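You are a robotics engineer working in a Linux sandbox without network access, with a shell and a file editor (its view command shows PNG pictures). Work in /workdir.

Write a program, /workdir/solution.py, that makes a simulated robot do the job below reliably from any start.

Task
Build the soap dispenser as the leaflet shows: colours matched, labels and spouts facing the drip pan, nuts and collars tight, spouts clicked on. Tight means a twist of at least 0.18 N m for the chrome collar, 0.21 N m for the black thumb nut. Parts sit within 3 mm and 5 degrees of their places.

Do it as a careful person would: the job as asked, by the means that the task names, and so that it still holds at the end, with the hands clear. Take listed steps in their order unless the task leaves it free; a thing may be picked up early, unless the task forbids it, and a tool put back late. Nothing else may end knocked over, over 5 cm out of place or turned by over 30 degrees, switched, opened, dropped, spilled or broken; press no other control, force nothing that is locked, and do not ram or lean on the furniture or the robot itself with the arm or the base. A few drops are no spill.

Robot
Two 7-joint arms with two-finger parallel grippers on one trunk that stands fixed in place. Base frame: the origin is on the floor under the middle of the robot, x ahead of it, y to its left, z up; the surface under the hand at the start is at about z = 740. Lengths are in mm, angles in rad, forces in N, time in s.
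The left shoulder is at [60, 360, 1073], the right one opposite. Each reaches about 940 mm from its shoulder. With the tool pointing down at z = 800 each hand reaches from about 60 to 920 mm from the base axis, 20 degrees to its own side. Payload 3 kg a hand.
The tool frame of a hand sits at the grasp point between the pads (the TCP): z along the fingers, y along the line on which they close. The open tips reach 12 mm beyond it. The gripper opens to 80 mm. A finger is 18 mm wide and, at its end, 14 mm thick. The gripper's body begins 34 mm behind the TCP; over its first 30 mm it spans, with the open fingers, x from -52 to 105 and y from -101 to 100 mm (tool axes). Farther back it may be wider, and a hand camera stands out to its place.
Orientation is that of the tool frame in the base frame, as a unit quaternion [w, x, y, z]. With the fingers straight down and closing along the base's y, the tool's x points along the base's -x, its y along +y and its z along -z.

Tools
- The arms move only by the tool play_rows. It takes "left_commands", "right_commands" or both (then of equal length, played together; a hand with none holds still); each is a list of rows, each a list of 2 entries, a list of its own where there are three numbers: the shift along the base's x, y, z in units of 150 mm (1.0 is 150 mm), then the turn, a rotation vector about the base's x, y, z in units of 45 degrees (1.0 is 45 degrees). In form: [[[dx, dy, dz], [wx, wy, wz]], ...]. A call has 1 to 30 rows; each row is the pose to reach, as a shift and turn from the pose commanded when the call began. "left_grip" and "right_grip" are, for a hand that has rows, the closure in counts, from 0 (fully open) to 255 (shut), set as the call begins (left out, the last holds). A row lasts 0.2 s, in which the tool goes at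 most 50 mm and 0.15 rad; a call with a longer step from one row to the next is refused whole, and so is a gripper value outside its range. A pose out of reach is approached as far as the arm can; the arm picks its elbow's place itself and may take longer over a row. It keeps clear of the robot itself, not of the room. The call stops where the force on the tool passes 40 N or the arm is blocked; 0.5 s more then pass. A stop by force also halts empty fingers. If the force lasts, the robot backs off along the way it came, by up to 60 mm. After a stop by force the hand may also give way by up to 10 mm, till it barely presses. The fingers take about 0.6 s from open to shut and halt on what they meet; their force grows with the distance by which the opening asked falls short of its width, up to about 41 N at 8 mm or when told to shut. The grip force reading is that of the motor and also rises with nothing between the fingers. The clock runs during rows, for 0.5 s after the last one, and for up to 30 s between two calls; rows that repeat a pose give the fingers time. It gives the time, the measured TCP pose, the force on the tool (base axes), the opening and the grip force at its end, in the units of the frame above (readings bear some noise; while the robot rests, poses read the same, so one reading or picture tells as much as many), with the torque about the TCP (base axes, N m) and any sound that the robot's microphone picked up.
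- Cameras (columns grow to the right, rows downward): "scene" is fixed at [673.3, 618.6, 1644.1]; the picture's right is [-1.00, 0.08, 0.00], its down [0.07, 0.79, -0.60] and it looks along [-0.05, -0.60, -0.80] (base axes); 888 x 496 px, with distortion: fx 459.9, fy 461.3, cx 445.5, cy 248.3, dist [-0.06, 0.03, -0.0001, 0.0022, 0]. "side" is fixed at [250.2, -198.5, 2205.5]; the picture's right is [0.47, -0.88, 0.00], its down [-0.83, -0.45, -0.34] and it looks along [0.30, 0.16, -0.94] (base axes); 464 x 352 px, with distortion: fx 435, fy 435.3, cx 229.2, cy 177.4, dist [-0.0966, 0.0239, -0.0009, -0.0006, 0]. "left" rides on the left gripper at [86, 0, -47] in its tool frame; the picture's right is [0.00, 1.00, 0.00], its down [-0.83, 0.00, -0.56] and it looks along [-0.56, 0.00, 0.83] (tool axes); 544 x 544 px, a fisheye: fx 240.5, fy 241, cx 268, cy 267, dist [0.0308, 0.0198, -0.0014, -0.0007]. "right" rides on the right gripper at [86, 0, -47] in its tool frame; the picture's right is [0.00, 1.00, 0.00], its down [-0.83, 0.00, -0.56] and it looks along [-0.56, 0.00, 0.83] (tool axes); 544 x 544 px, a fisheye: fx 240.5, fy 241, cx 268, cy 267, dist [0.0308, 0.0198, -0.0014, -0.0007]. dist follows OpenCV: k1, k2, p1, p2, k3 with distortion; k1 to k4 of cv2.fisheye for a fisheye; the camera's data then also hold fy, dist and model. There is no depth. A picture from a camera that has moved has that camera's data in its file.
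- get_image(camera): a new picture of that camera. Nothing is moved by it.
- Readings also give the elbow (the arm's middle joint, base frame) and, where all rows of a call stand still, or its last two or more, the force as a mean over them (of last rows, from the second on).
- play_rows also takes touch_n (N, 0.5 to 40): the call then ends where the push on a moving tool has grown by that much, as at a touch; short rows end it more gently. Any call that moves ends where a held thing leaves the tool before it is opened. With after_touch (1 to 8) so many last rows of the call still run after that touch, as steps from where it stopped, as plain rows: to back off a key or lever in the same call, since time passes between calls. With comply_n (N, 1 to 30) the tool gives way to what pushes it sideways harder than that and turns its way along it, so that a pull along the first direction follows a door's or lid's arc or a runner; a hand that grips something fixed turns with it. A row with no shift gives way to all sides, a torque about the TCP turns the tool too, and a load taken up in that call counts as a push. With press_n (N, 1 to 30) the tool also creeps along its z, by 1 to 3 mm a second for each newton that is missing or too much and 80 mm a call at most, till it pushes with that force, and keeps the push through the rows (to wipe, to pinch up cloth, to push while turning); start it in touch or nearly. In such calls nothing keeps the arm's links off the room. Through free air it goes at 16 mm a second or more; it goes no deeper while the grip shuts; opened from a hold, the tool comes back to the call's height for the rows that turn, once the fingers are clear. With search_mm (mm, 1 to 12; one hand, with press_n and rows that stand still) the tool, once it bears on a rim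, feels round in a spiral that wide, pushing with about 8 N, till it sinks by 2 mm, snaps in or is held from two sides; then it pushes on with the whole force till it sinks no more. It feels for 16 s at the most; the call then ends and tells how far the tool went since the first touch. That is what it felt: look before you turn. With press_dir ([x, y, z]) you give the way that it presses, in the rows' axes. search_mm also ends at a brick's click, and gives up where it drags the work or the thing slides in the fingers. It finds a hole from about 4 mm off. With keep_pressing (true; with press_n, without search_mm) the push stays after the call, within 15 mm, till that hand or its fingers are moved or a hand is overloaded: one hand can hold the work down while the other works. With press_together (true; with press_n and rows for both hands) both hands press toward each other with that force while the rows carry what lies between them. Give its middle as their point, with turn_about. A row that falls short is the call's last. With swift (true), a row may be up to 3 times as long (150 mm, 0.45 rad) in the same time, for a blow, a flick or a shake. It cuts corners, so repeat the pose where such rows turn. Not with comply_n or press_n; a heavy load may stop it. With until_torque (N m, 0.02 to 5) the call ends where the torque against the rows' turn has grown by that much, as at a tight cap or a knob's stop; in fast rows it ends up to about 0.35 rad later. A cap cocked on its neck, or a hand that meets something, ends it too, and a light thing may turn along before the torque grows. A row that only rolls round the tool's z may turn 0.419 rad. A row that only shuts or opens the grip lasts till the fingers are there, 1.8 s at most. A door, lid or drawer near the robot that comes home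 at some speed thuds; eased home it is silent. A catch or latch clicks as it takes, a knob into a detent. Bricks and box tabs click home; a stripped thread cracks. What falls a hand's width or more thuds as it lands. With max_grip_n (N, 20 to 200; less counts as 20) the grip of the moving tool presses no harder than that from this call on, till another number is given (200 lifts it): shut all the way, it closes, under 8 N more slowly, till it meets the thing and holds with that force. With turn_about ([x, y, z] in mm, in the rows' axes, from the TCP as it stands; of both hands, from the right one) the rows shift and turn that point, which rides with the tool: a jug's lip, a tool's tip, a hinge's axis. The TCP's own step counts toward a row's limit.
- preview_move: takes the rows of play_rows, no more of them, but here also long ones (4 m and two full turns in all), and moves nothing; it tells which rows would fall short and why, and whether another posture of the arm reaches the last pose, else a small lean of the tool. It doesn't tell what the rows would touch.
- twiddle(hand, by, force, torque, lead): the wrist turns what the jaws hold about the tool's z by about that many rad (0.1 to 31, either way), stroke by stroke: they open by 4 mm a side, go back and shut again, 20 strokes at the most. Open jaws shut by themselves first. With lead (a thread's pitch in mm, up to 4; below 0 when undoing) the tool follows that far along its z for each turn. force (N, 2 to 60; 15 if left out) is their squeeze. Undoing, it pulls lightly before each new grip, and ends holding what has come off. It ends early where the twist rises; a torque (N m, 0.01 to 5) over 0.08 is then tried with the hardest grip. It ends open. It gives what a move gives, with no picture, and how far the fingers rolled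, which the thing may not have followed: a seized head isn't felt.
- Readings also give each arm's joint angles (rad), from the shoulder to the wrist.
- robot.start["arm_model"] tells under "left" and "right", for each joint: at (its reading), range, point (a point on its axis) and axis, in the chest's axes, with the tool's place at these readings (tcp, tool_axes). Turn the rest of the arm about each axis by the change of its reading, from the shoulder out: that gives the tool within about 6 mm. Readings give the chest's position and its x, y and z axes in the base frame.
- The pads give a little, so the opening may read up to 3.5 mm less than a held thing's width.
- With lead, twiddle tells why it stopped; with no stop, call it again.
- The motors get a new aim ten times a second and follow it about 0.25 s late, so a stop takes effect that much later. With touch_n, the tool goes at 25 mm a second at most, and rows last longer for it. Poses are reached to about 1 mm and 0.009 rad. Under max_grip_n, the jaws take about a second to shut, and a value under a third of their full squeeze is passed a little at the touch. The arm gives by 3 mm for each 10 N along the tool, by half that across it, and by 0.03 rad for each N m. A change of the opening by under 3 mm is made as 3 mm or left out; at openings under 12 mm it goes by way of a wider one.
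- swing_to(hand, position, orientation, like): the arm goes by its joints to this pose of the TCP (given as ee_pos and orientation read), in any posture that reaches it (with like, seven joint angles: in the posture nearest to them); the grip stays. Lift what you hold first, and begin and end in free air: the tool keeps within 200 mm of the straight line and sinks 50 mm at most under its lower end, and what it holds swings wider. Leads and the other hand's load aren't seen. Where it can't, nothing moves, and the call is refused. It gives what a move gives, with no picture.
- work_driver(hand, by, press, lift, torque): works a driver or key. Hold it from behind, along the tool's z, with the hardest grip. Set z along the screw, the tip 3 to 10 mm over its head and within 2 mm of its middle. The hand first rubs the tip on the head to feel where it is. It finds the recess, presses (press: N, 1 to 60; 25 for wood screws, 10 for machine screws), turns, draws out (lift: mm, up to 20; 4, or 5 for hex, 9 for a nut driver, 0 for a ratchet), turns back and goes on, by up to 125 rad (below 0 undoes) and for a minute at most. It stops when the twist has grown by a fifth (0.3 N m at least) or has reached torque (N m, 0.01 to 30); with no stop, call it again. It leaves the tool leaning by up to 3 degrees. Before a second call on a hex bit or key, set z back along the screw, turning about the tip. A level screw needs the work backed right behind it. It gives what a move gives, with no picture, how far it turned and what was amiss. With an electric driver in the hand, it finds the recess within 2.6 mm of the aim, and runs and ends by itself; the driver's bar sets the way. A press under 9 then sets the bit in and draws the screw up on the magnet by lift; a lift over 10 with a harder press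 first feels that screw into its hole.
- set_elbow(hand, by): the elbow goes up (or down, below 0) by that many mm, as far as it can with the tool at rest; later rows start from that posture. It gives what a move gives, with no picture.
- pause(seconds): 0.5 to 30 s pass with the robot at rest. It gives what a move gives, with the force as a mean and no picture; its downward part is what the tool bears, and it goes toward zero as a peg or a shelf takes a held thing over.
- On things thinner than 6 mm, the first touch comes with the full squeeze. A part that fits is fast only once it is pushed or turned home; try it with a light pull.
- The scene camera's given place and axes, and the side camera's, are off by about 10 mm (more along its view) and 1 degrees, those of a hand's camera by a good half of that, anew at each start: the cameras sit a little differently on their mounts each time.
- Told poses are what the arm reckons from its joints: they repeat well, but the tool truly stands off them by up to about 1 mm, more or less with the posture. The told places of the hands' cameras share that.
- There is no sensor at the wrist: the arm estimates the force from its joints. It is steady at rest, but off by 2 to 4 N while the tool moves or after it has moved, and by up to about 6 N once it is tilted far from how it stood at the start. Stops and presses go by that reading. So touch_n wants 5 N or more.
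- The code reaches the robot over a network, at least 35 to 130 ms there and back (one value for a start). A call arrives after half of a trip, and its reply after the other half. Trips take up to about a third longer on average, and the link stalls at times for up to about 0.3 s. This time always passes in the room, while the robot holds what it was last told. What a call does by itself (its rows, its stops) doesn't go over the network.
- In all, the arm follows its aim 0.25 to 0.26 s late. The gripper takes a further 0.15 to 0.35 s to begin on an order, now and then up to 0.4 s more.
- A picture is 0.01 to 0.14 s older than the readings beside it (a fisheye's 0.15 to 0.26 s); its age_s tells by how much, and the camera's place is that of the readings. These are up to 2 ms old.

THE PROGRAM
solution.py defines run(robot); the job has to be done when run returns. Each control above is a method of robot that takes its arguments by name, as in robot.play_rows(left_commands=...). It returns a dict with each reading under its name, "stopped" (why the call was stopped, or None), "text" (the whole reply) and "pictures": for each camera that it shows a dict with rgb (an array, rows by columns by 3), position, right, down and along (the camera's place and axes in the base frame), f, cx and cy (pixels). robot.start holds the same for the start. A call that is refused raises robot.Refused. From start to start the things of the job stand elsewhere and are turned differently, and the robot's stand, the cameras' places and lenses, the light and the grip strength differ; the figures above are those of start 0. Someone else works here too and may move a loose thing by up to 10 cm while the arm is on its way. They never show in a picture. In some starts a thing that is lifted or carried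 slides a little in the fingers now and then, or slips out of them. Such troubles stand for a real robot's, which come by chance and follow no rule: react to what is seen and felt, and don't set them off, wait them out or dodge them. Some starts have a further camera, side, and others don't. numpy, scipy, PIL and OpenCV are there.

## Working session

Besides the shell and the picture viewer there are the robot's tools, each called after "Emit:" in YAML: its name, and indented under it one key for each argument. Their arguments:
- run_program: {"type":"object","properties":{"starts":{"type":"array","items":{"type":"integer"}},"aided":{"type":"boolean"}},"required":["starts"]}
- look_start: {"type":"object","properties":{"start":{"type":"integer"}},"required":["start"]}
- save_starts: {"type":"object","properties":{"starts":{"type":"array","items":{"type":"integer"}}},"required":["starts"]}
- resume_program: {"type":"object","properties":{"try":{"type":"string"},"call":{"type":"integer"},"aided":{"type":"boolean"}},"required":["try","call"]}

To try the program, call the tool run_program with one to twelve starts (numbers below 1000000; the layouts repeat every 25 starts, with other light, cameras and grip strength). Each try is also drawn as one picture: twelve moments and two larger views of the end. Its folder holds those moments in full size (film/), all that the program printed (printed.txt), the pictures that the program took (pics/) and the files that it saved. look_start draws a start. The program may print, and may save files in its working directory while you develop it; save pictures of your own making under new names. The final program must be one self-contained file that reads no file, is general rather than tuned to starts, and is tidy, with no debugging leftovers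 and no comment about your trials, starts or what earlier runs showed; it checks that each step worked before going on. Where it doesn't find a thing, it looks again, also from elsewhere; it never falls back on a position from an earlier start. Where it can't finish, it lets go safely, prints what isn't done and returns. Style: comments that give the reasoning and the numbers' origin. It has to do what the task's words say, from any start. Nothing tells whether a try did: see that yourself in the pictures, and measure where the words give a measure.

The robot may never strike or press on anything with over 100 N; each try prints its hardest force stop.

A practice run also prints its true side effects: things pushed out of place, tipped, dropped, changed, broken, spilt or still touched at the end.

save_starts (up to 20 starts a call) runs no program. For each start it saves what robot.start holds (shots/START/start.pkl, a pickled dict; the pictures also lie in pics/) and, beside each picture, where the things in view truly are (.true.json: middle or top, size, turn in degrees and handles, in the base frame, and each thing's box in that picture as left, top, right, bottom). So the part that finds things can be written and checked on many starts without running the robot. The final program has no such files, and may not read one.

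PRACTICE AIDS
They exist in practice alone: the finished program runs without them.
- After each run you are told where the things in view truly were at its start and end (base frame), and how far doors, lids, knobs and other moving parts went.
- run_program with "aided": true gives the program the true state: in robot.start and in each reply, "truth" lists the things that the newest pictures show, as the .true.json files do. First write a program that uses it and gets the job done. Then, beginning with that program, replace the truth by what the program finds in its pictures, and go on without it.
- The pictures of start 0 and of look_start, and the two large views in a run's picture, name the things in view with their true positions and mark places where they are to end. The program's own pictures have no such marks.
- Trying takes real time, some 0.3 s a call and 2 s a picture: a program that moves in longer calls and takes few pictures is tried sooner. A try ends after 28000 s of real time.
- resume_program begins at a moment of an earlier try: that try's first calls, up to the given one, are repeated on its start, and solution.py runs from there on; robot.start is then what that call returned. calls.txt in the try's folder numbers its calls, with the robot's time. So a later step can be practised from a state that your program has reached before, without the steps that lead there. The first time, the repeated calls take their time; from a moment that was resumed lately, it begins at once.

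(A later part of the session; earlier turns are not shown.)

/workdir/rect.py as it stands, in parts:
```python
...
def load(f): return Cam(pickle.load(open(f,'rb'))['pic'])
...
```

View /workdir/v/a.png

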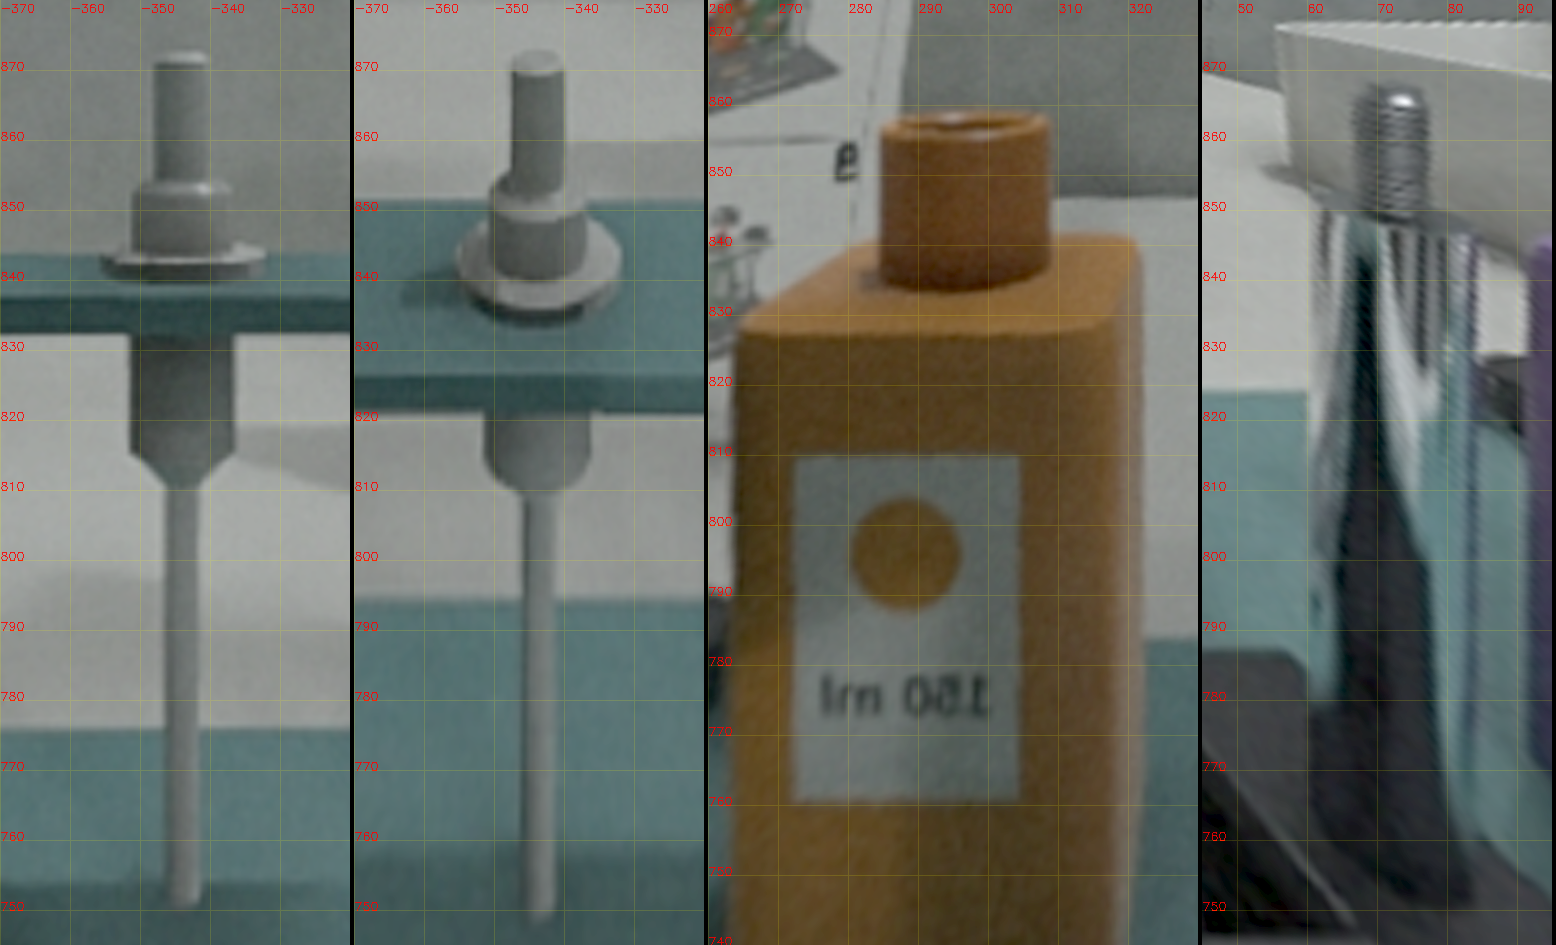

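View /workdir/v/b.png

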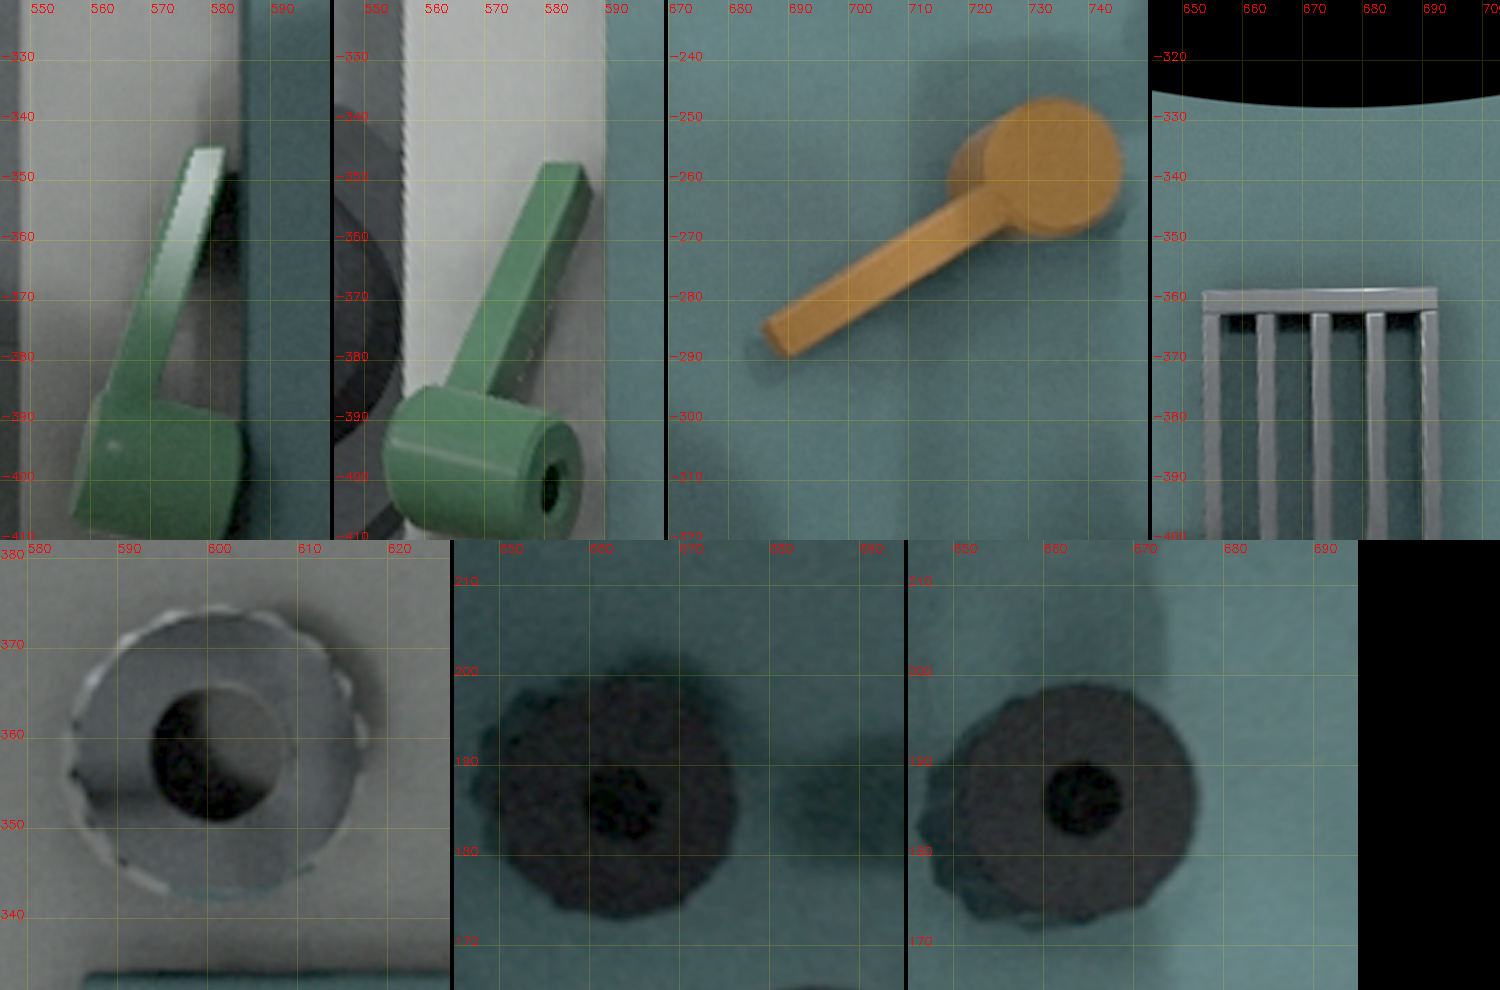

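```bash
mkdir -p /workdir/src; cd /workdir; cat > src/10_geometry.py <<'E'
import itertools

import cv2
import numpy as np
from scipy import ndimage
from scipy.spatial.transform import Rotation

# --------------------------------------------------------------------------------------------
# Geometry. Lengths are in mm, angles in degrees unless said otherwise; a pose is a 4 x 4 matrix.
# --------------------------------------------------------------------------------------------

X, Y, Z = np.eye(3)


def unit(v):
    v = np.asarray(v, float)
    return v / (np.linalg.norm(v, axis=-1, keepdims=True) + 1e-12)


def pose(position=(0, 0, 0), axes=np.eye(3)):
    T = np.eye(4)
    T[:3, :3], T[:3, 3] = axes, position
    return T


def shift(*by):
    return pose(by if len(by) == 3 else by[0])


def turn(axis, degrees):
    return pose(axes=Rotation.from_rotvec(unit(axis) * np.radians(degrees)).as_matrix())


def inverse(T):
    return pose(-T[:3, :3].T @ T[:3, 3], T[:3, :3].T)


def place(T, points):
    return np.asarray(points, float) @ T[:3, :3].T + T[:3, 3]


def about(point, T):
    """The motion T, with its turn taken about a point instead of the origin."""
    return shift(point) @ T @ shift(-np.asarray(point, float))


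def screw(step):
    """The pose for a shift (mm) and a rotation vector (rad), given as six numbers."""
    return pose(step[:3], Rotation.from_rotvec(step[3:6]).as_matrix())


def rotation_vector(T):
    return Rotation.from_matrix(T[:3, :3]).as_rotvec()


def angle_between(a, b):
    return np.degrees(np.arccos(np.clip(unit(a) @ unit(b), -1, 1)))


def swing(a, b):
    """The shortest turn that takes direction a to direction b."""
    axis = np.cross(a, b)
    if np.linalg.norm(axis) < 1e-9:
        axis = np.cross(a, X if abs(unit(a)[0]) < 0.9 else Y)
    return turn(axis, angle_between(a, b))


def apart(A, B):
    """How far two poses differ: (mm, degrees)."""
    return np.linalg.norm(A[:3, 3] - B[:3, 3]), np.degrees(np.linalg.norm(rotation_vector(inverse(A) @ B)))


def heading(v):
    return np.degrees(np.arctan2(v[1], v[0]))


def wrap(degrees):
    return (degrees + 180) % 360 - 180


class Solids:
    """Boxes and cylinders (round about their z). They hide things and stand in the hand's way."""

    def __init__(self, frames=(), halves=(), rounds=(), fillets=()):
        self.frames = np.array(frames, float).reshape(-1, 4, 4)
        self.halves = np.array(halves, float).reshape(-1, 3)
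        self.rounds = np.array(rounds, bool)
        self.fillets = np.array(fillets, float)

    def __add__(self, other):
        return Solids(*(np.concatenate([getattr(self, k), getattr(other, k)])
                        for k in ("frames", "halves", "rounds", "fillets")))

    def at(self, T):
        return Solids(T @ self.frames, self.halves, self.rounds, self.fillets)

    def only(self, keep):
        return Solids(self.frames[keep], self.halves[keep], self.rounds[keep], self.fillets[keep])

    def local(self, points):
        return (points[None] - self.frames[:, None, :3, 3]) @ self.frames[:, :3, :3]

    def distance(self, points):
        """For each point, the distance to the nearest solid; below 0 inside one."""
        if not len(self.frames) or not len(points):
            return np.full(len(points), 1e3)
        p = np.abs(self.local(points))
        q = p - self.halves[:, None]
        r = self.rounds
        q[r, :, 0] = np.hypot(p[r, :, 0], p[r, :, 1]) - self.halves[r, :1]
        q[r, :, 1] = -1e3
        outside = np.sqrt((np.maximum(q, 0) ** 2).sum(-1))
        return (outside + np.minimum(q.max(-1), 0)).min(0)

    def hide(self, points, eye, grow=0.0):
        """Which of the points cannot be seen from the eye."""
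        if not len(self.frames) or not len(points):
            return np.zeros(len(points), bool)
        # Only solids near the bundle of sight lines need the exact test.
        middle = points.mean(0)
        to_eye = eye - middle
        centres = self.frames[:, :3, 3] - middle
        along = np.clip(centres @ to_eye / (to_eye @ to_eye), 0, 1)
        off = np.linalg.norm(centres - along[:, None] * to_eye, axis=1)
        spread = np.linalg.norm(points - middle, axis=1).max()
        s = self.only(off < spread + np.linalg.norm(self.halves, axis=1) + abs(grow))
        if not len(s.frames):
            return np.zeros(len(points), bool)
        # A solid shrinks by a little more than its fillet takes off a corner (0.3 r), so that it
        # does not hide its own edges.
        half = np.maximum(s.halves + grow - 0.2 - 0.32 * s.fillets[:, None], 0.05)[:, None]
        a = s.local(points)
        d = s.local(eye[None]) - a
        d[np.abs(d) < 1e-9] = 1e-9
        t0, t1 = (-half - a) / d, (half - a) / d
        enter, leave = np.minimum(t0, t1).max(-1), np.maximum(t0, t1).min(-1)
        r = s.rounds
        if r.any():
            aa, dd = a[r, :, :2], d[r, :, :2]
            qa, qb = (dd * dd).sum(-1), (aa * dd).sum(-1)
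            disc = qb * qb - qa * ((aa * aa).sum(-1) - half[r, :, 0] ** 2)
            root = np.sqrt(np.maximum(disc, 0))
            enter[r] = np.where(disc > 0, np.maximum(enter[r], (-qb - root) / qa), 2)
            leave[r] = np.minimum(leave[r], (-qb + root) / qa)
        return ((enter < leave) & (leave > 0) & (enter < 1)).any(0)

    def skin(self, spacing):
        """Points spread over the solids' surfaces."""
        out = []
        for frame, half, is_round in zip(self.frames, self.halves, self.rounds):
            axes = [np.linspace(-h, h, int(np.ceil(2 * h / spacing)) + 1) for h in half]
            if is_round:
                rings = [(half[0], z) for z in axes[2]]
                rings += [(r, z) for r in np.arange(0, half[0] - 1, spacing) for z in (-half[2], half[2])]
                for r, z in rings:
                    a = np.linspace(0, 2 * np.pi, int(2 * np.pi * r / spacing) + 4, endpoint=False)
                    out.append(place(frame, np.stack([r * np.cos(a), r * np.sin(a), z + 0 * a], 1)))
            else:
                p = np.stack(np.meshgrid(*axes), -1).reshape(-1, 3)
                out.append(place(frame, p[(np.abs(p) > half - 1e-6).any(1)]))
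        return np.concatenate(out) if out else np.zeros((0, 3))


class Shape:
    """A part's model: points along the edges that pictures show, and the solids it is made of.

    Each edge point has a tangent, the normals of the two faces that meet there, and a radius by
    which the edge is rounded. The side of a cylinder is its axis with that radius and no faces.
    """

    def __init__(self, spacing=2.5):
        self.spacing = spacing
        self.edges = np.zeros((0, 14))
        self.solids = Solids()

    def add(self, points, tangent, face1, face2, radius=0.0, crease=True):
        n = len(points)
        columns = [np.broadcast_to(c, (n, 3)) for c in (points, tangent, face1, face2)]
        self.edges = np.vstack([self.edges, np.column_stack(columns + [np.full(n, radius), np.full(n, crease)])])

    def line(self, a, b, face1, face2, radius=0.0, crease=True):
        a, b = np.array(a, float), np.array(b, float)
        n = max(1, int(np.linalg.norm(b - a) / self.spacing + 0.537))
        self.add(a + np.outer((np.arange(n) + 0.5) / n, b - a), unit(b - a), face1, face2, radius, crease)

    def ring(self, radius, z, up, outward=1, fillet=0.0, centre=(0, 0), crease=True):
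        """The rim of a cylinder's end (facing up or down), or of a hole in it (outward = -1)."""
        n = max(10, int(2 * np.pi * radius / self.spacing + 0.537))
        a = (np.arange(n) + 0.5) * 2 * np.pi / n
        out = np.stack([np.cos(a), np.sin(a), 0 * a], 1)
        self.add(out * (radius - outward * fillet) + [*centre, z - up * fillet], np.cross(Z, out),
                 outward * out, up * Z, fillet, crease)

    def block(self, low, high, fillet=0.0, frame=np.eye(4), is_round=False):
        low, high = np.array(low, float), np.array(high, float)
        self.solids += Solids([frame @ shift((low + high) / 2)], [(high - low) / 2], [is_round], [fillet])

    def box(self, low, high, fillet=0.0, frame=np.eye(4), crease=True, foot=True, solid=True):
        if solid:
            self.block(low, high, fillet, frame)
        inner = np.array([np.add(low, fillet), np.subtract(high, fillet)], float)
        for k, i, j in itertools.product(range(3), range(2), range(2)):
            u, v = (k + 1) % 3, (k + 2) % 3
            ends = inner.copy()
            ends[:, u], ends[:, v] = inner[i, u], inner[j, v]
            if foot or ends[1, 2] > inner[0, 2]:
                self.line(*place(frame, ends), (2 * i - 1) * frame[:3, u], (2 * j - 1) * frame[:3, v], fillet, crease)

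    def cylinder(self, radius, z0, z1, fillet=0.0, centre=(0, 0), ends=(-1, 1), sides=True):
        cx, cy = centre
        self.block((cx - radius, cy - radius, z0), (cx + radius, cy + radius, z1), fillet, is_round=True)
        for up in ends:
            self.ring(radius, z1 if up > 0 else z0, up, 1, fillet, centre)
        if sides:
            bottom, top = (cx, cy, z0 + fillet), (cx, cy, z1 - fillet)
            self.line(bottom, top, 0 * Z, 0 * Z, radius)
            self.line(top, bottom, 0 * Z, 0 * Z, radius)

    def contour(self, T, eye):
        """The edges that face the eye: points, tangents, outward normals, and which are outline."""
        e = self.edges
        points, tangent, face1, face2, radius = e[:, :3], e[:, 3:6], e[:, 6:9], e[:, 9:12], e[:, 12:13]
        sight = place(inverse(T), eye) - points
        across = sight - tangent * (sight * tangent).sum(1, keepdims=True)
        side = unit(np.cross(tangent, sight))
        both = face1 + face2
        side[(side * both).sum(1) < 0] *= -1
        front1, front2 = (face1 * sight).sum(1) > 0, (face2 * sight).sum(1) > 0
        outline = (front1 != front2) | ~both.any(1)
        # A rounded edge shows where the sight line grazes it.
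        sine = np.minimum(radius / np.linalg.norm(across, axis=1, keepdims=True), 0.9)
        grazed = side * np.sqrt(1 - sine ** 2) + unit(across) * sine
        points = points + radius * np.where(outline[:, None], grazed, unit(both))
        keep = outline | (front1 & front2 & (e[:, 13] > 0))
        R = T[:3, :3]
        return place(T, points[keep]), tangent[keep] @ R.T, side[keep] @ R.T, outline[keep], np.flatnonzero(keep)
E
cat > vis0.py <<'E'
exec(open('/workdir/src/10_geometry.py').read())
import pickle,glob
class View:
    def __init__(s,p,fix=np.eye(4)):
        s.told=pose(p['position'],np.array([p['right'],p['down'],p['along']]).T)
        u,_,vt=np.linalg.svd(s.told[:3,:3]); s.told[:3,:3]=u@vt
        s.fix=fix; s.focal=np.array([p['f'],p['fy']]); s.centre=np.array([p['cx'],p['cy']]); s.k=np.array(p['dist'])
        s.rgb=p['rgb']; s.smooth=cv2.GaussianBlur(p['rgb'].astype(np.float32),(0,0),0.6)
        m=np.zeros(s.rgb.shape[:2],np.uint8); cv2.circle(m,(268,267),285,1,-1); m[410:]=0; m[318:,90:200]=0; m[318:,340:480]=0; m[:4]=0;m[:,:4]=0;m[:,-4:]=0
        s.mask=m
    @property
    def T(s): return s.told@s.fix
    def project(s,P):
        c=place(inverse(s.T),P); r=np.hypot(c[...,0],c[...,1])+1e-9; t=np.arctan2(r,c[...,2]); t2=t*t;k=s.k
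        return c[...,:2]*(t*(1+t2*(k[0]+t2*(k[1]+t2*(k[2]+t2*k[3]))))/r)[...,None]*s.focal+s.centre
    def rays(s,uv):
        q=(uv-s.centre)/s.focal; td=np.linalg.norm(q,axis=-1)+1e-12; t=td.copy();k=s.k
        for _ in range(8):
            t2=t*t; t=td/(1+t2*(k[0]+t2*(k[1]+t2*(k[2]+t2*k[3]))))
        return np.concatenate([q*(np.sin(t)/td)[...,None],np.cos(t)[...,None]],-1)@s.T[:3,:3].T
def sample(im,uv):
    uv=uv.astype(np.float32); return cv2.remap(im,uv[...,0],uv[...,1],cv2.INTER_LINEAR)
def match(v,shape,T,reach,others=None):
    eye=v.T[:3,3]; P,Tn,N,outl,idx=shape.contour(T,eye)
    uv=v.project(P); ok=sample(v.mask,uv[None])[0]>0
    S=shape.solids.at(T)
    if others is not None: S=S+others
    ok[ok]=~S.hide(P[ok],eye)
    P,Tn,N,outl,idx,uv=[a[ok] for a in (P,Tn,N,outl,idx,uv)]
    if len(P)==0: return None
    t=unit(v.project(P+.3*Tn)-uv); n=np.stack([-t[:,1],t[:,0]],1)
    o=np.arange(-reach-1,reach+1.01,.5)
    prof=sum(sample(v.smooth,uv[:,None]+n[:,None]*o[:,None]+k*t[:,None]) for k in(-1.5,0,1.5))/3
    g=np.linalg.norm(prof[:,2:]-prof[:,:-2],axis=-1); oo=o[1:-1]
    peak=(g[:,1:-1]>=g[:,2:])&(g[:,1:-1]>g[:,:-2])
    sc=np.where(peak,np.minimum(g[:,1:-1],40)**.7*np.exp(-.5*(oo[1:-1]/(.6*reach))**2),0)
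    j=sc.argmax(1)+1;i=np.arange(len(P)); a,b,c=g[i,j-1],g[i,j],g[i,j+1]
    d=oo[j]+.25*(a-c)/np.minimum(a-2*b+c,-1e-6)
    good=(sc.max(1)>0)&(b>3.5); d[~good]=0
    q=uv+n*d[:,None]; m=unit(np.cross(v.rays(q),v.rays(q+t*.5)))
    return dict(idx=idx[good],m=(m@v.T[:3,:3])[good],w=np.minimum(b/15,1)[good],q=q[good],n=len(P),uv=uv)
def LV(n,d='runs/004_start0/'):
    f=glob.glob(d+f'*{n:02d}_[rl].pkl')[0]; v=View(pickle.load(open(f,'rb'))['pic']); v.h=f[-5]; return v
def allpts(shape,T,eye,idx):
    P,_,_,_,i=shape.contour(T,eye); out=np.full((len(shape.edges),3),np.nan); out[i]=P; return out[idx]
def overlay(v,items,scale=4,pad=12,matches=None,gamma=.6):
    pts=[]
    for sh,T in items:
        m=match(v,sh,T,2)
        if m: pts.append(m['uv'])
    if not pts: return np.zeros((10,10,3),np.uint8)
    uv=np.concatenate(pts); lo=np.maximum(uv.min(0)-pad,0).astype(int); hi=np.minimum(uv.max(0)+pad,543).astype(int)
    im=(255*(v.rgb[lo[1]:hi[1],lo[0]:hi[0],::-1]/255)**gamma).astype(np.uint8); im=cv2.resize(im,None,fx=scale,fy=scale,interpolation=cv2.INTER_CUBIC)
    for p in uv: cv2.circle(im,tuple((((p-lo+.5)*scale-.5)*16).astype(int)),16,(0,0,255),-1,cv2.LINE_AA,4)
    return im
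def tile(ims,W=1600):
    rows=[];cur=[]
    for i in ims:
        i=i[:,:W]
        if sum(c.shape[1]+3 for c in cur)+i.shape[1]>W and cur: rows.append(cur);cur=[]
        cur.append(i)
    rows.append(cur); out=[]
    for r in rows:
        h=max(i.shape[0] for i in r); x=np.hstack([cv2.copyMakeBorder(i,0,h-i.shape[0]+3,0,3,0) for i in r]); out.append(cv2.copyMakeBorder(x,0,0,0,max(0,W+3-x.shape[1]),0)[:,:W+3])
    return np.vstack(out)
def bundle(views,objs,he,free_he=(),reaches=(5,4,3,2.5,2,2,1.5,1.5),verbose=True):
    """objs: dict(build,dims,free,T,dof,views). Fits dims, poses, hand-eye."""
    for reach in reaches:
        for v in views.values(): v.fix=he[v.h]
        M=[]
        for k,o in enumerate(objs):
            sh=o['build'](**o['dims'])
            for n in o['views']:
                m=match(views[n],sh,o['T'],reach)
                if m and len(m['idx']): M.append((k,n,m))
        keys=[('he',h,i) for h in free_he for i in range(6)]+[('T',k,i) for k,o in enumerate(objs) for i in o['dof']]+[('d',k,n) for k,o in enumerate(objs) for n in o['free']]
        def state(x):
            hs={h:np.zeros(6) for h in he}; ts=[np.zeros(6) for o in objs]; ds=[dict(o['dims']) for o in objs]
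            for (a,k,i),val in zip(keys,x):
                if a=='he': hs[k][i]=val*(1 if i<3 else .01)
                elif a=='T': ts[k][i]=val*(1 if i<3 else .01)
                else: ds[k][i]+=val
            return {h:he[h]@screw(hs[h]) for h in he},[about(o['T'][:3,3],screw(t))@o['T'] for o,t in zip(objs,ts)],ds
        cache={}
        def res(x):
            H,Ts,ds=state(x); out=[]
            for k,n,m in M:
                key=(k,tuple(ds[k].values()))
                if key not in cache: cache[key]=objs[k]['build'](**ds[k])
                C=views[n].told@H[views[n].h]; P=allpts(cache[key],Ts[k],C[:3,3],m['idx'])
                out.append(np.nan_to_num((unit(place(inverse(C),P))*m['m']).sum(1)*240))
            return np.concatenate(out)
        x=np.zeros(len(keys)); r=res(x); J=np.stack([(res(np.eye(len(x))[i]*1e-4)-r)/1e-4 for i in range(len(x))],1); J[abs(J)>50]=0
        w0=np.concatenate([m['w'] for _,_,m in M])
        for _ in range(6):
            e=r+J@x; w=w0/(1+(e/(reach*.25))**2)**2; Hs=J.T@(J*w[:,None])+np.eye(len(x))*.3; x=-np.linalg.solve(Hs,J.T@(w*r))
        H,Ts,ds=state(x); he.update(H)
        for o,T,d in zip(objs,Ts,ds): o['T']=T;o['dims']=d
    for v in views.values(): v.fix=he[v.h]
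    if verbose:
        print('median',np.median(abs(e)).round(2),len(e))
        for h in free_he: print('he',h,he[h][:3,3].round(2),np.degrees(rotation_vector(he[h])).round(2))
        for o in objs: print(o['build'].__name__,o['T'][:3,3].round(2),np.degrees(rotation_vector(o['T'])).round(2),{k:round(float(o['dims'][k]),2) for k in o['free']})
E
cat > meas1.py <<'E'
from vis0 import *
he={h:screw(np.load(f'he0_{h}.npy')) for h in 'rl'}
V={n:LV(n) for n in range(33)}
def base(x0,x1,w,t,fil,py,pr,ph,sr,sh,pitch,pin,pout,pz):
    s=Shape(5); s.box((x0,-w,-t),(x1,w,0),fil,crease=False)
    for y in(-py,py):
        s.spacing=4; s.cylinder(pr,0,ph,centre=(0,y),ends=(1,)); s.spacing=2; s.cylinder(sr,ph,sh,.5,centre=(0,y),ends=(1,))
    s.spacing=5
    for y in(-pitch,0,pitch):
        for k in range(4):
            F=shift(0,y,0)@turn(Z,90*k); s.block((pin,-pout,0),(pout,pout,pz),frame=F)
            s.line(*place(F,[(pin,-pin,pz),(pin,pin,pz)]),-F[:3,0],Z); s.line(*place(F,[(pout,-pout,pz),(pout,pout,pz)]),F[:3,0],Z)
            s.line(*place(F,[(pin,-pin,0),(pin,pin,0)]),-F[:3,0],-F[:3,0]+Z*.01)
    return s
def mat(a,b,t):
    s=Shape(8); s.box((-a,-b,-t),(a,b,0),0,foot=False); return s
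def bar(a,b,t,pitch,hr,py,sr,fil):
    s=Shape(4); s.box((-a,-b,0),(a,b,t),fil); s.spacing=2.5
    for y in(-pitch,0,pitch): s.ring(hr,t,1,-1,centre=(0,y))
    for y in(-py,py): s.ring(sr,t,1,-1,centre=(0,y))
    return s
def pan(a,b,h,a0,b0,wall):
    s=Shape(4); s.block((-a0,-b0,0),(a0,b0,h-1))
    for k,(u,v,u0,v0) in enumerate([(a,b,a0,b0),(b,a,b0,a0)]*2):
        F=turn(Z,90*k); o=F[:3,0]; nn=unit(o*h-Z*(u-u0))
        s.line(*place(F,[(u,-v+5,h),(u,v-5,h)]),nn,Z); s.line(*place(F,[(u0,-v0+5,0),(u0,v0-5,0)]),nn,-Z)
        s.line(*place(F,[(u-wall,-v+5,h),(u-wall,v-5,h)]),-o,Z)
    return s
O=[dict(build=base,dims=dict(x0=-101,x1=31,w=145,t=10,fil=1,py=129,pr=8,ph=92,sr=4,sh=110,pitch=68,pin=25,pout=27.5,pz=16),free='x0 x1 w py pr ph sr sh pitch pin pout pz'.split(),T=shift(783,-60,757),dof=[0,1,2,5],views=list(range(8))+[8,9,11,12,19,22,25]),
 dict(build=mat,dims=dict(a=155,b=390,t=8),free=['a','b'],T=shift(742,-57,748),dof=[0,1,2,5],views=list(range(33))),
 dict(build=bar,dims=dict(a=21,b=145,t=5,pitch=68,hr=13.5,py=129,sr=5,fil=.3),free='a b pitch hr py sr'.split(),T=shift(871,-60,760),dof=[0,1,2,5],views=list(range(11))+[22]),
 dict(build=pan,dims=dict(a=23.5,b=95,h=14,a0=22,b0=93.5,wall=2.5),free='a b a0 b0 wall'.split(),T=shift(623,-60,748),dof=[0,1,2,5],views=[0,1,2,3,4,5,19,20,21,22]),
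]
for v in V.values(): v.fix=he[v.h]
bundle(V,O,he,'rl',(6,6,5,4,4,3,2.5,2,2,1.5,1.5))
pickle.dump(he,open('he0.pkl','wb'))
it=[(o['build'](**o['dims']),o['T']) for o in O]
cv2.imwrite('v/a.png',tile([overlay(V[n],[it[0],it[2],it[3]],3,gamma=.45) for n in (4,6)]))
E
time python3 meas1.py
```

```text
median 0.29 13991
he r [ 1.82  6.67 -5.78] [-0.45  0.64  0.07]
he l [-9.28  3.65  0.92] [ 0.33 -0.75 -0.08]
base [782.85 -59.63 757.85] [0.   0.   0.04] {'x0': -100.72, 'x1': 31.62, 'w': 146.57, 'py': 129.82, 'pr': 7.9, 'ph': 91.89, 'sr': 3.95, 'sh': 108.31, 'pitch': 72.0, 'pin': 27.4, 'pout': 27.42, 'pz': 20.35}
mat [747.86 -58.68 746.29] [0.   0.   0.02] {'a': 159.76, 'b': 390.37}
bar [870.73 -59.52 758.99] [0.   0.   0.01] {'a': 21.06, 'b': 144.87, 'pitch': 72.02, 'hr': 12.91, 'py': 129.86, 'sr': 4.14}
pan [623.75 -60.71 746.18] [0.   0.   0.03] {'a': 22.06, 'b': 93.46, 'a0': 21.0, 'b0': 86.82, 'wall': -0.0}
real	0m13.003s
user	0m14.077s
sys	0m0.296s
```

View /workdir/v/a.png

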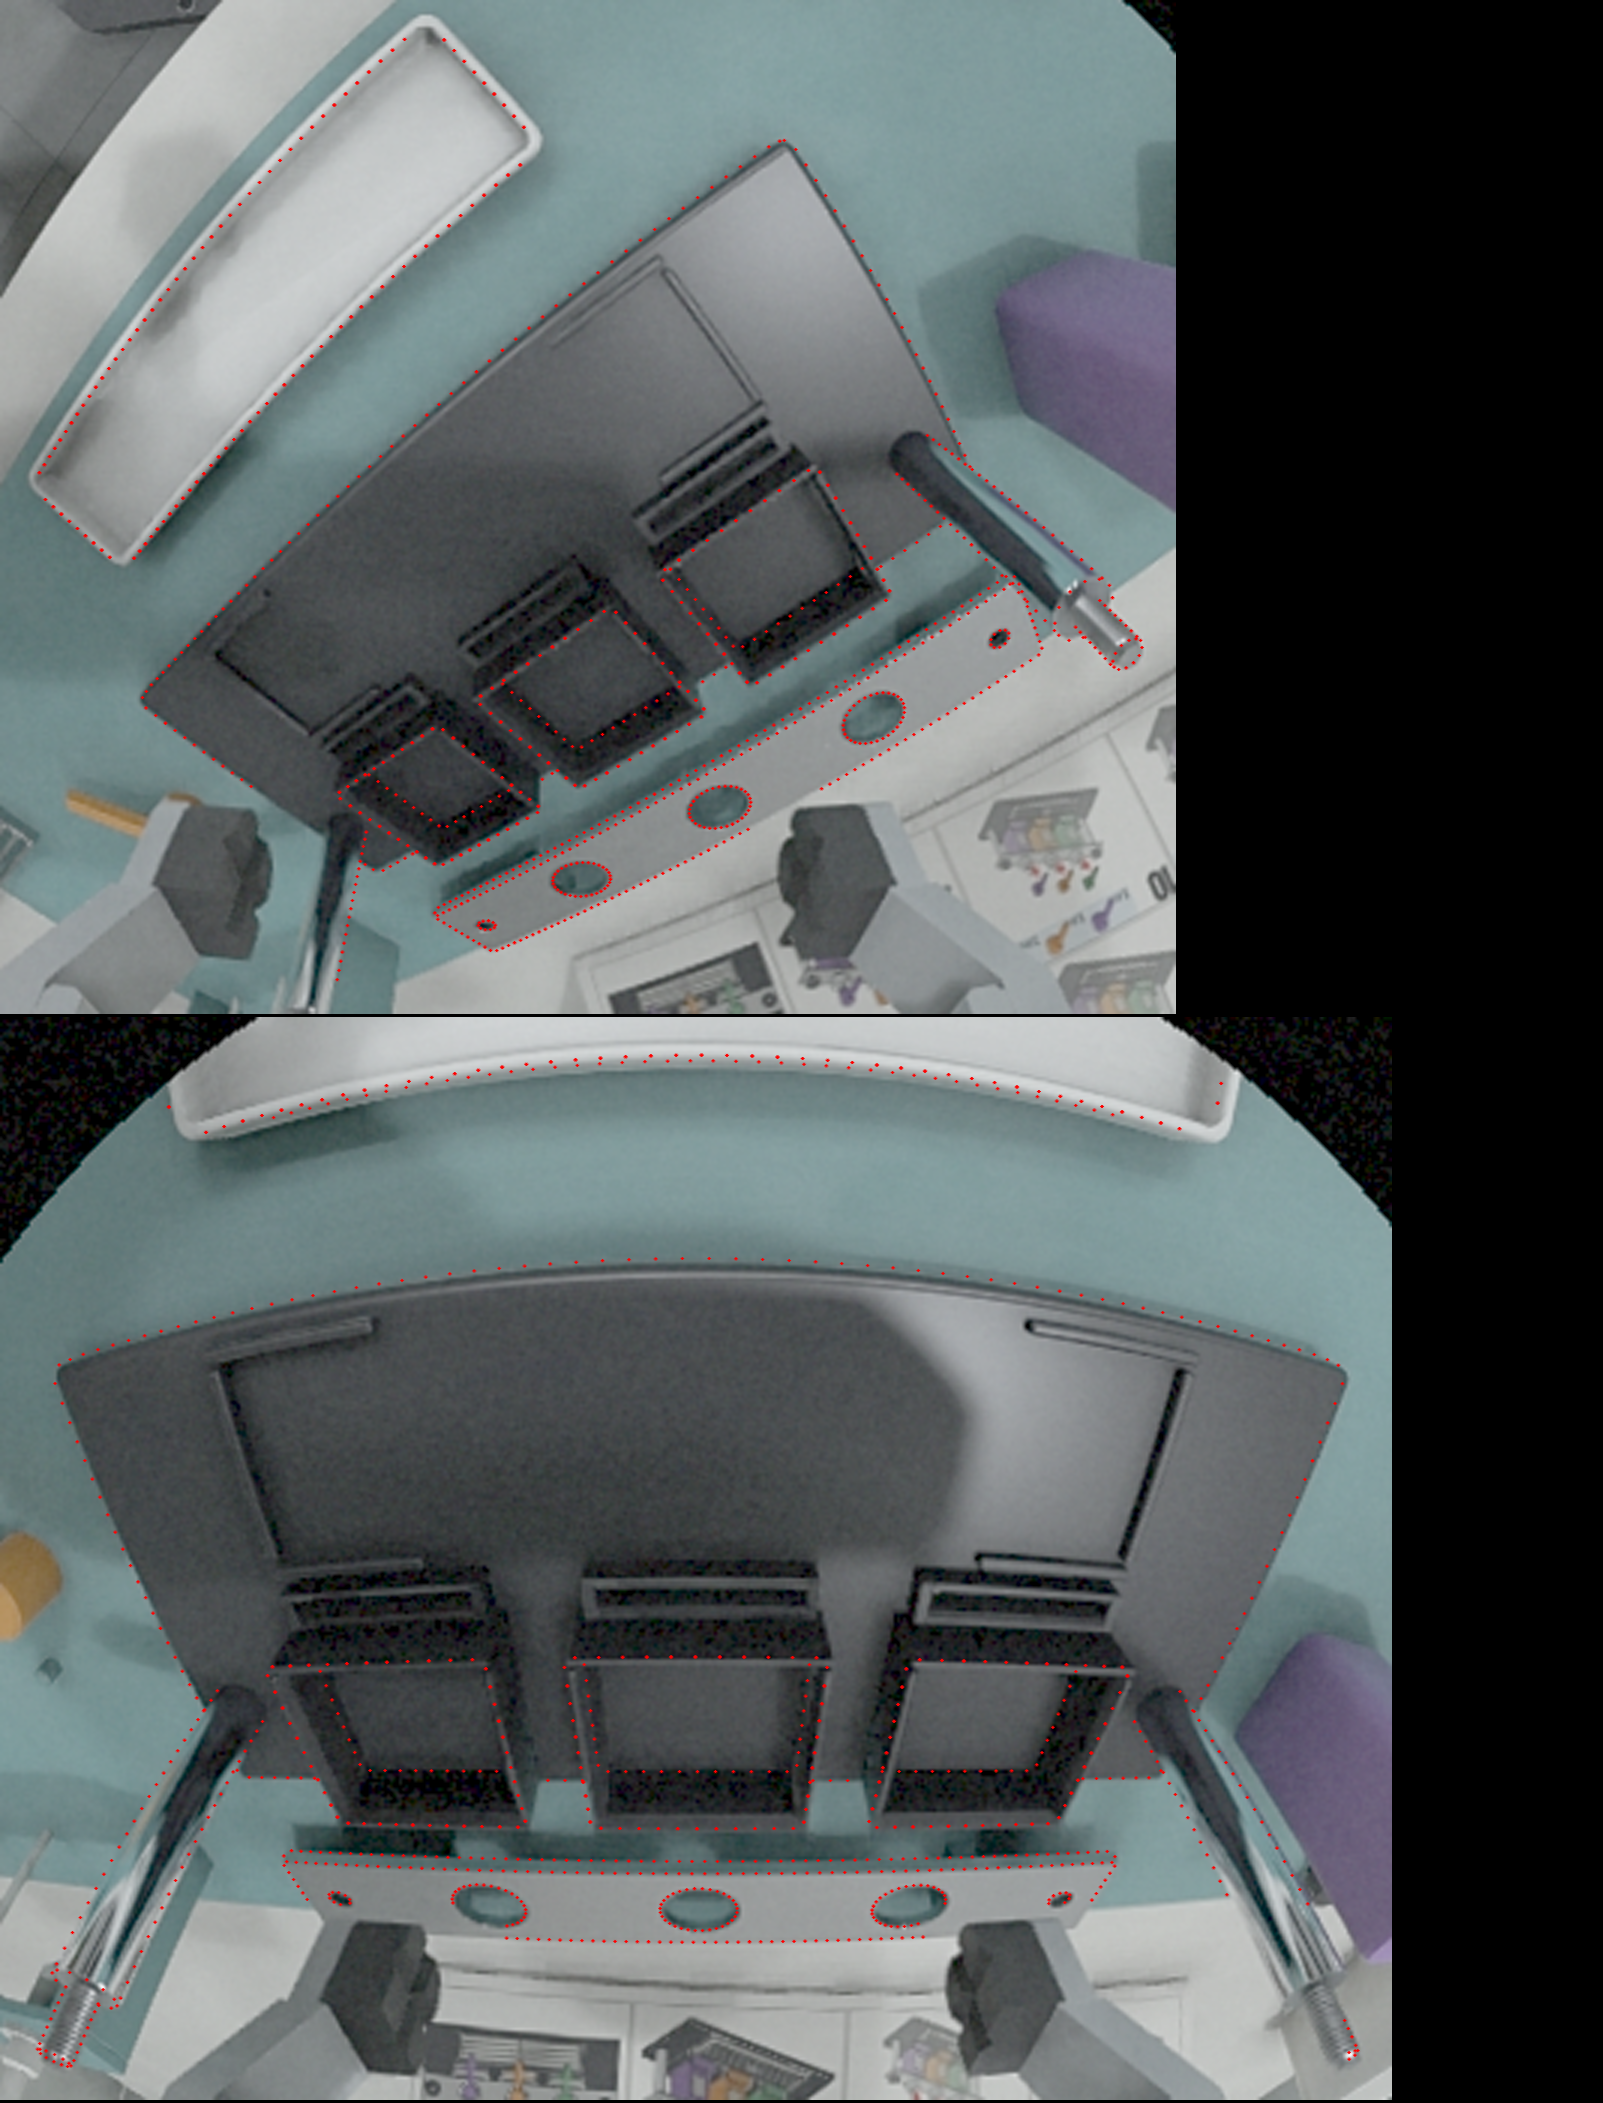

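```bash
cd /workdir; cat > tl.py <<'E'
from vis0 import *
def q2R(q): return Rotation.from_quat([q[1],q[2],q[3],q[0]]).as_matrix()
def plane(v,F,ax,val,r1,r2,s,step=10,gamma=.6):
    o=[i for i in range(3) if i!=ax]
    a,b=np.meshgrid(r1[0]+np.arange(int((r1[1]-r1[0])*s))/s,r2[1]-np.arange(int((r2[1]-r2[0])*s))/s)
    P=np.zeros(a.shape+(3,));P[...,ax]=val;P[...,o[0]]=a;P[...,o[1]]=b
    uv=v.project(place(F,P)).astype(np.float32); im=cv2.remap(np.ascontiguousarray(v.rgb[:,:,::-1]),uv[...,0],uv[...,1],cv2.INTER_CUBIC)
    im=(255*(im/255)**gamma).astype(np.uint8); ov=im.copy()
    for a in range(int(np.ceil(r1[0]/step))*step,int(r1[1]),step):
        cv2.line(ov,(int((a-r1[0])*s),0),(int((a-r1[0])*s),9999),(0,255,255),1); cv2.putText(im,str(a),(int((a-r1[0])*s),12),0,.4,(0,0,255))
    for a in range(int(np.ceil(r2[0]/step))*step,int(r2[1]),step):
        cv2.line(ov,(0,int((r2[1]-a)*s)),(9999,int((r2[1]-a)*s)),(0,255,255),1); cv2.putText(im,str(a),(0,int((r2[1]-a)*s)),0,.4,(0,0,255))
    return cv2.addWeighted(im,.85,ov,.15,0)
E
python3 -c "
from tl import *
he=pickle.load(open('he0.pkl','rb'))
ims=[]
for y,ax,r in ((0,1,(-110,130)),(90,0,(-120,120))):
    v=View(pickle.load(open(f'runs/004_start0/hand{y}.pkl','rb'))['pic'],he['l'])
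    F=shift(560,-130,1000)@turn(Z,y)@turn(Y,180)
    ims.append(plane(v,F,ax,0,r,(-260,30),3.2,20))
cv2.imwrite('v/a.png',tile(ims))
v=LV(29); im=cv2.resize(v.rgb[300:440,90:480,::-1],None,fx=4,fy=4,interpolation=cv2.INTER_CUBIC)
v=LV(17); im2=cv2.resize(v.rgb[300:440,60:450,::-1],None,fx=4,fy=4,interpolation=cv2.INTER_CUBIC)
cv2.imwrite('v/b.png',(255*(np.vstack([im,im2])/255)**.55).astype(np.uint8))
"
```

```text
(no output)
```

View /workdir/v/a.png

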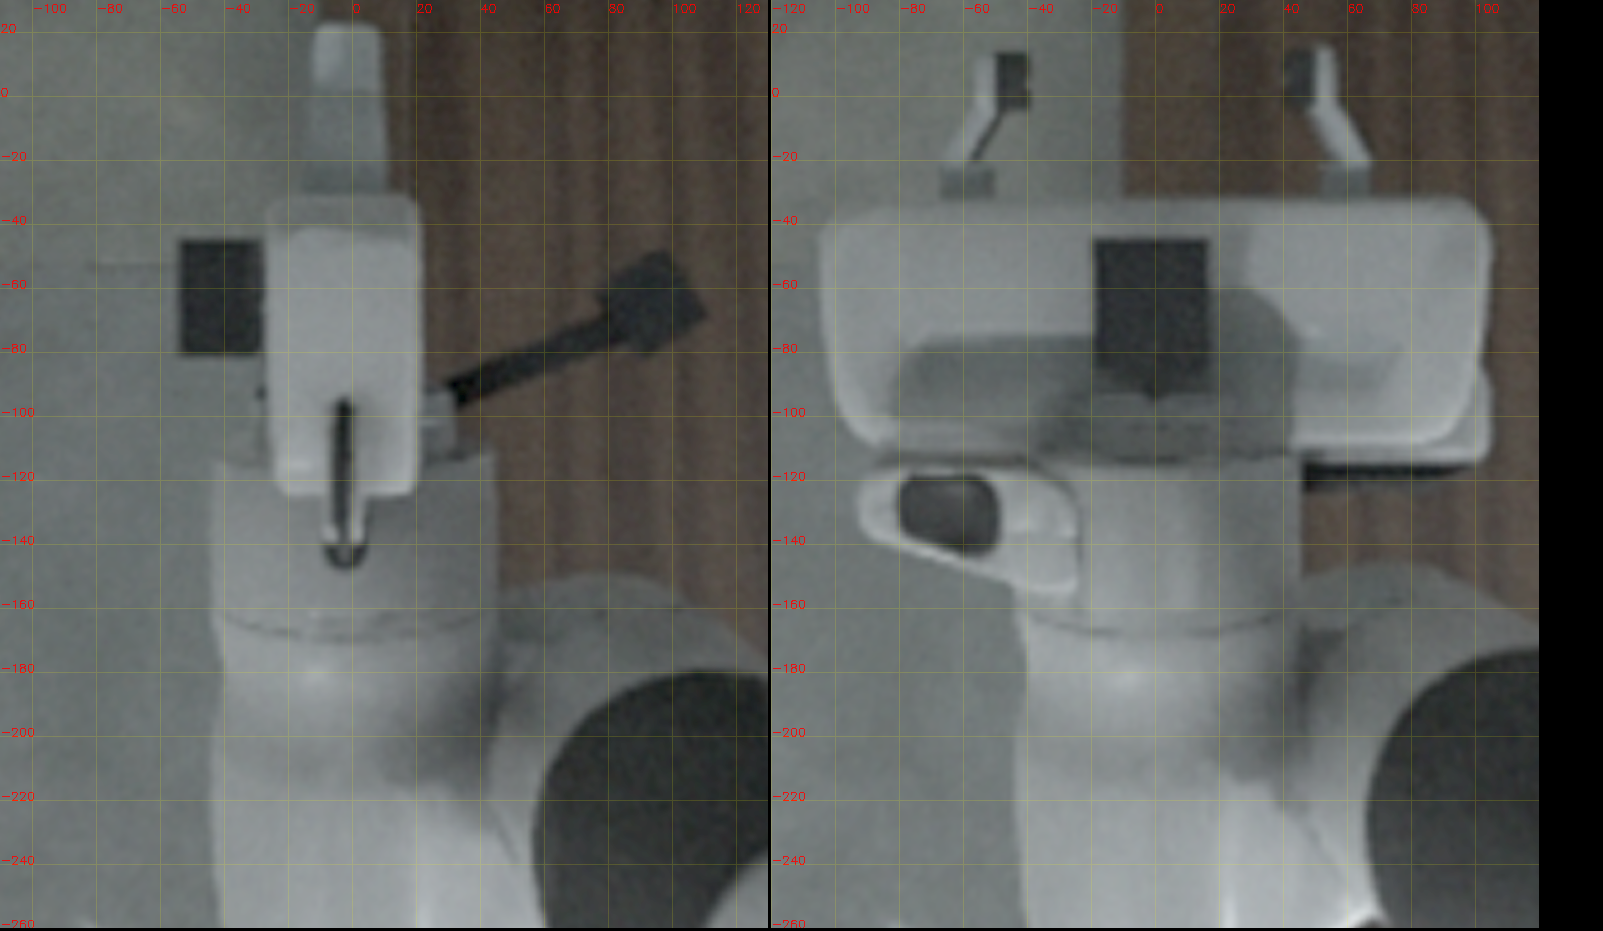

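View /workdir/v/b.png

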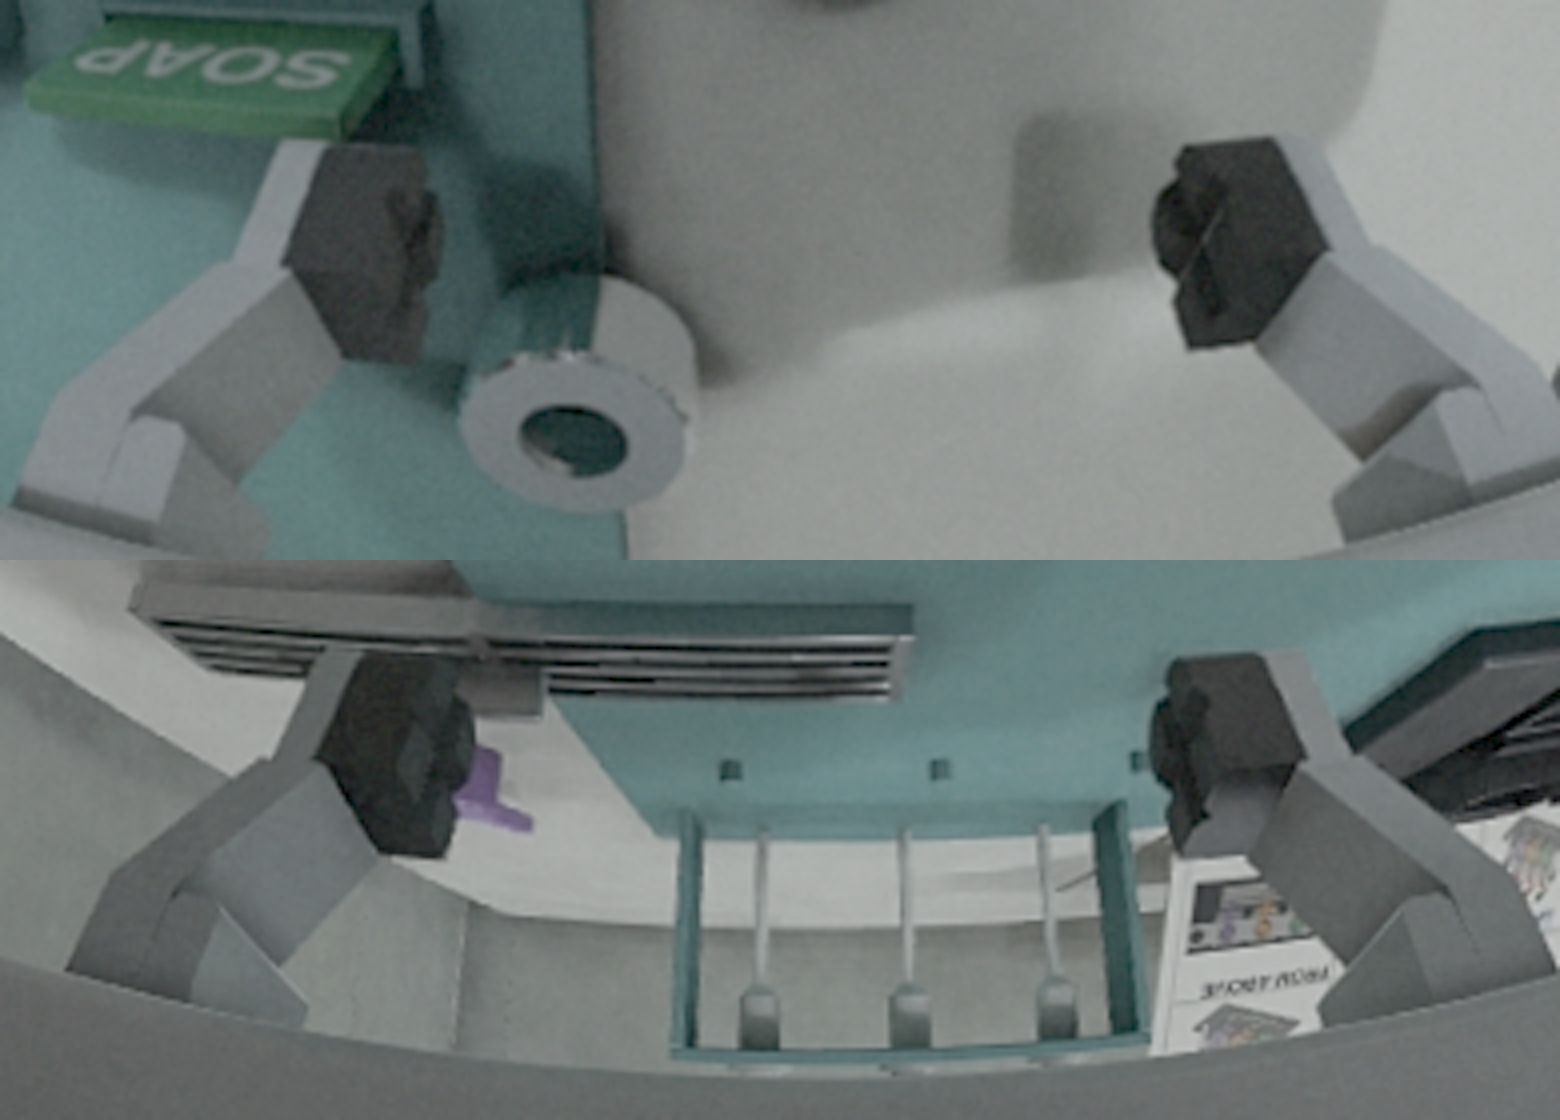

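```bash
cd /workdir; python3 -c "
from tl import *
he=pickle.load(open('he0.pkl','rb'))
def L(n):
    v=LV(n); v.fix=he[v.h]; return v
I=np.eye(4)
cv2.imwrite('v/a.png',tile([plane(L(20),I,0,600,(-165,-100),(735,785),8),plane(L(21),I,1,-155,(590,660),(735,785),7),plane(L(19),I,2,761,(590,660),(-165,-110),7),plane(L(14),I,0,672,(-480,-420),(735,780),8),plane(L(17),I,0,654,(-420,-350),(735,780),7),plane(L(13),I,2,754,(645,705),(-475,-425),8),plane(L(27),I,0,626,(180,250),(735,785),7),plane(L(30),I,0,602,(330,385),(730,770),9),plane(L(26),I,2,757,(610,650),(180,250),6)]))
"
```

```text
(no output)
```

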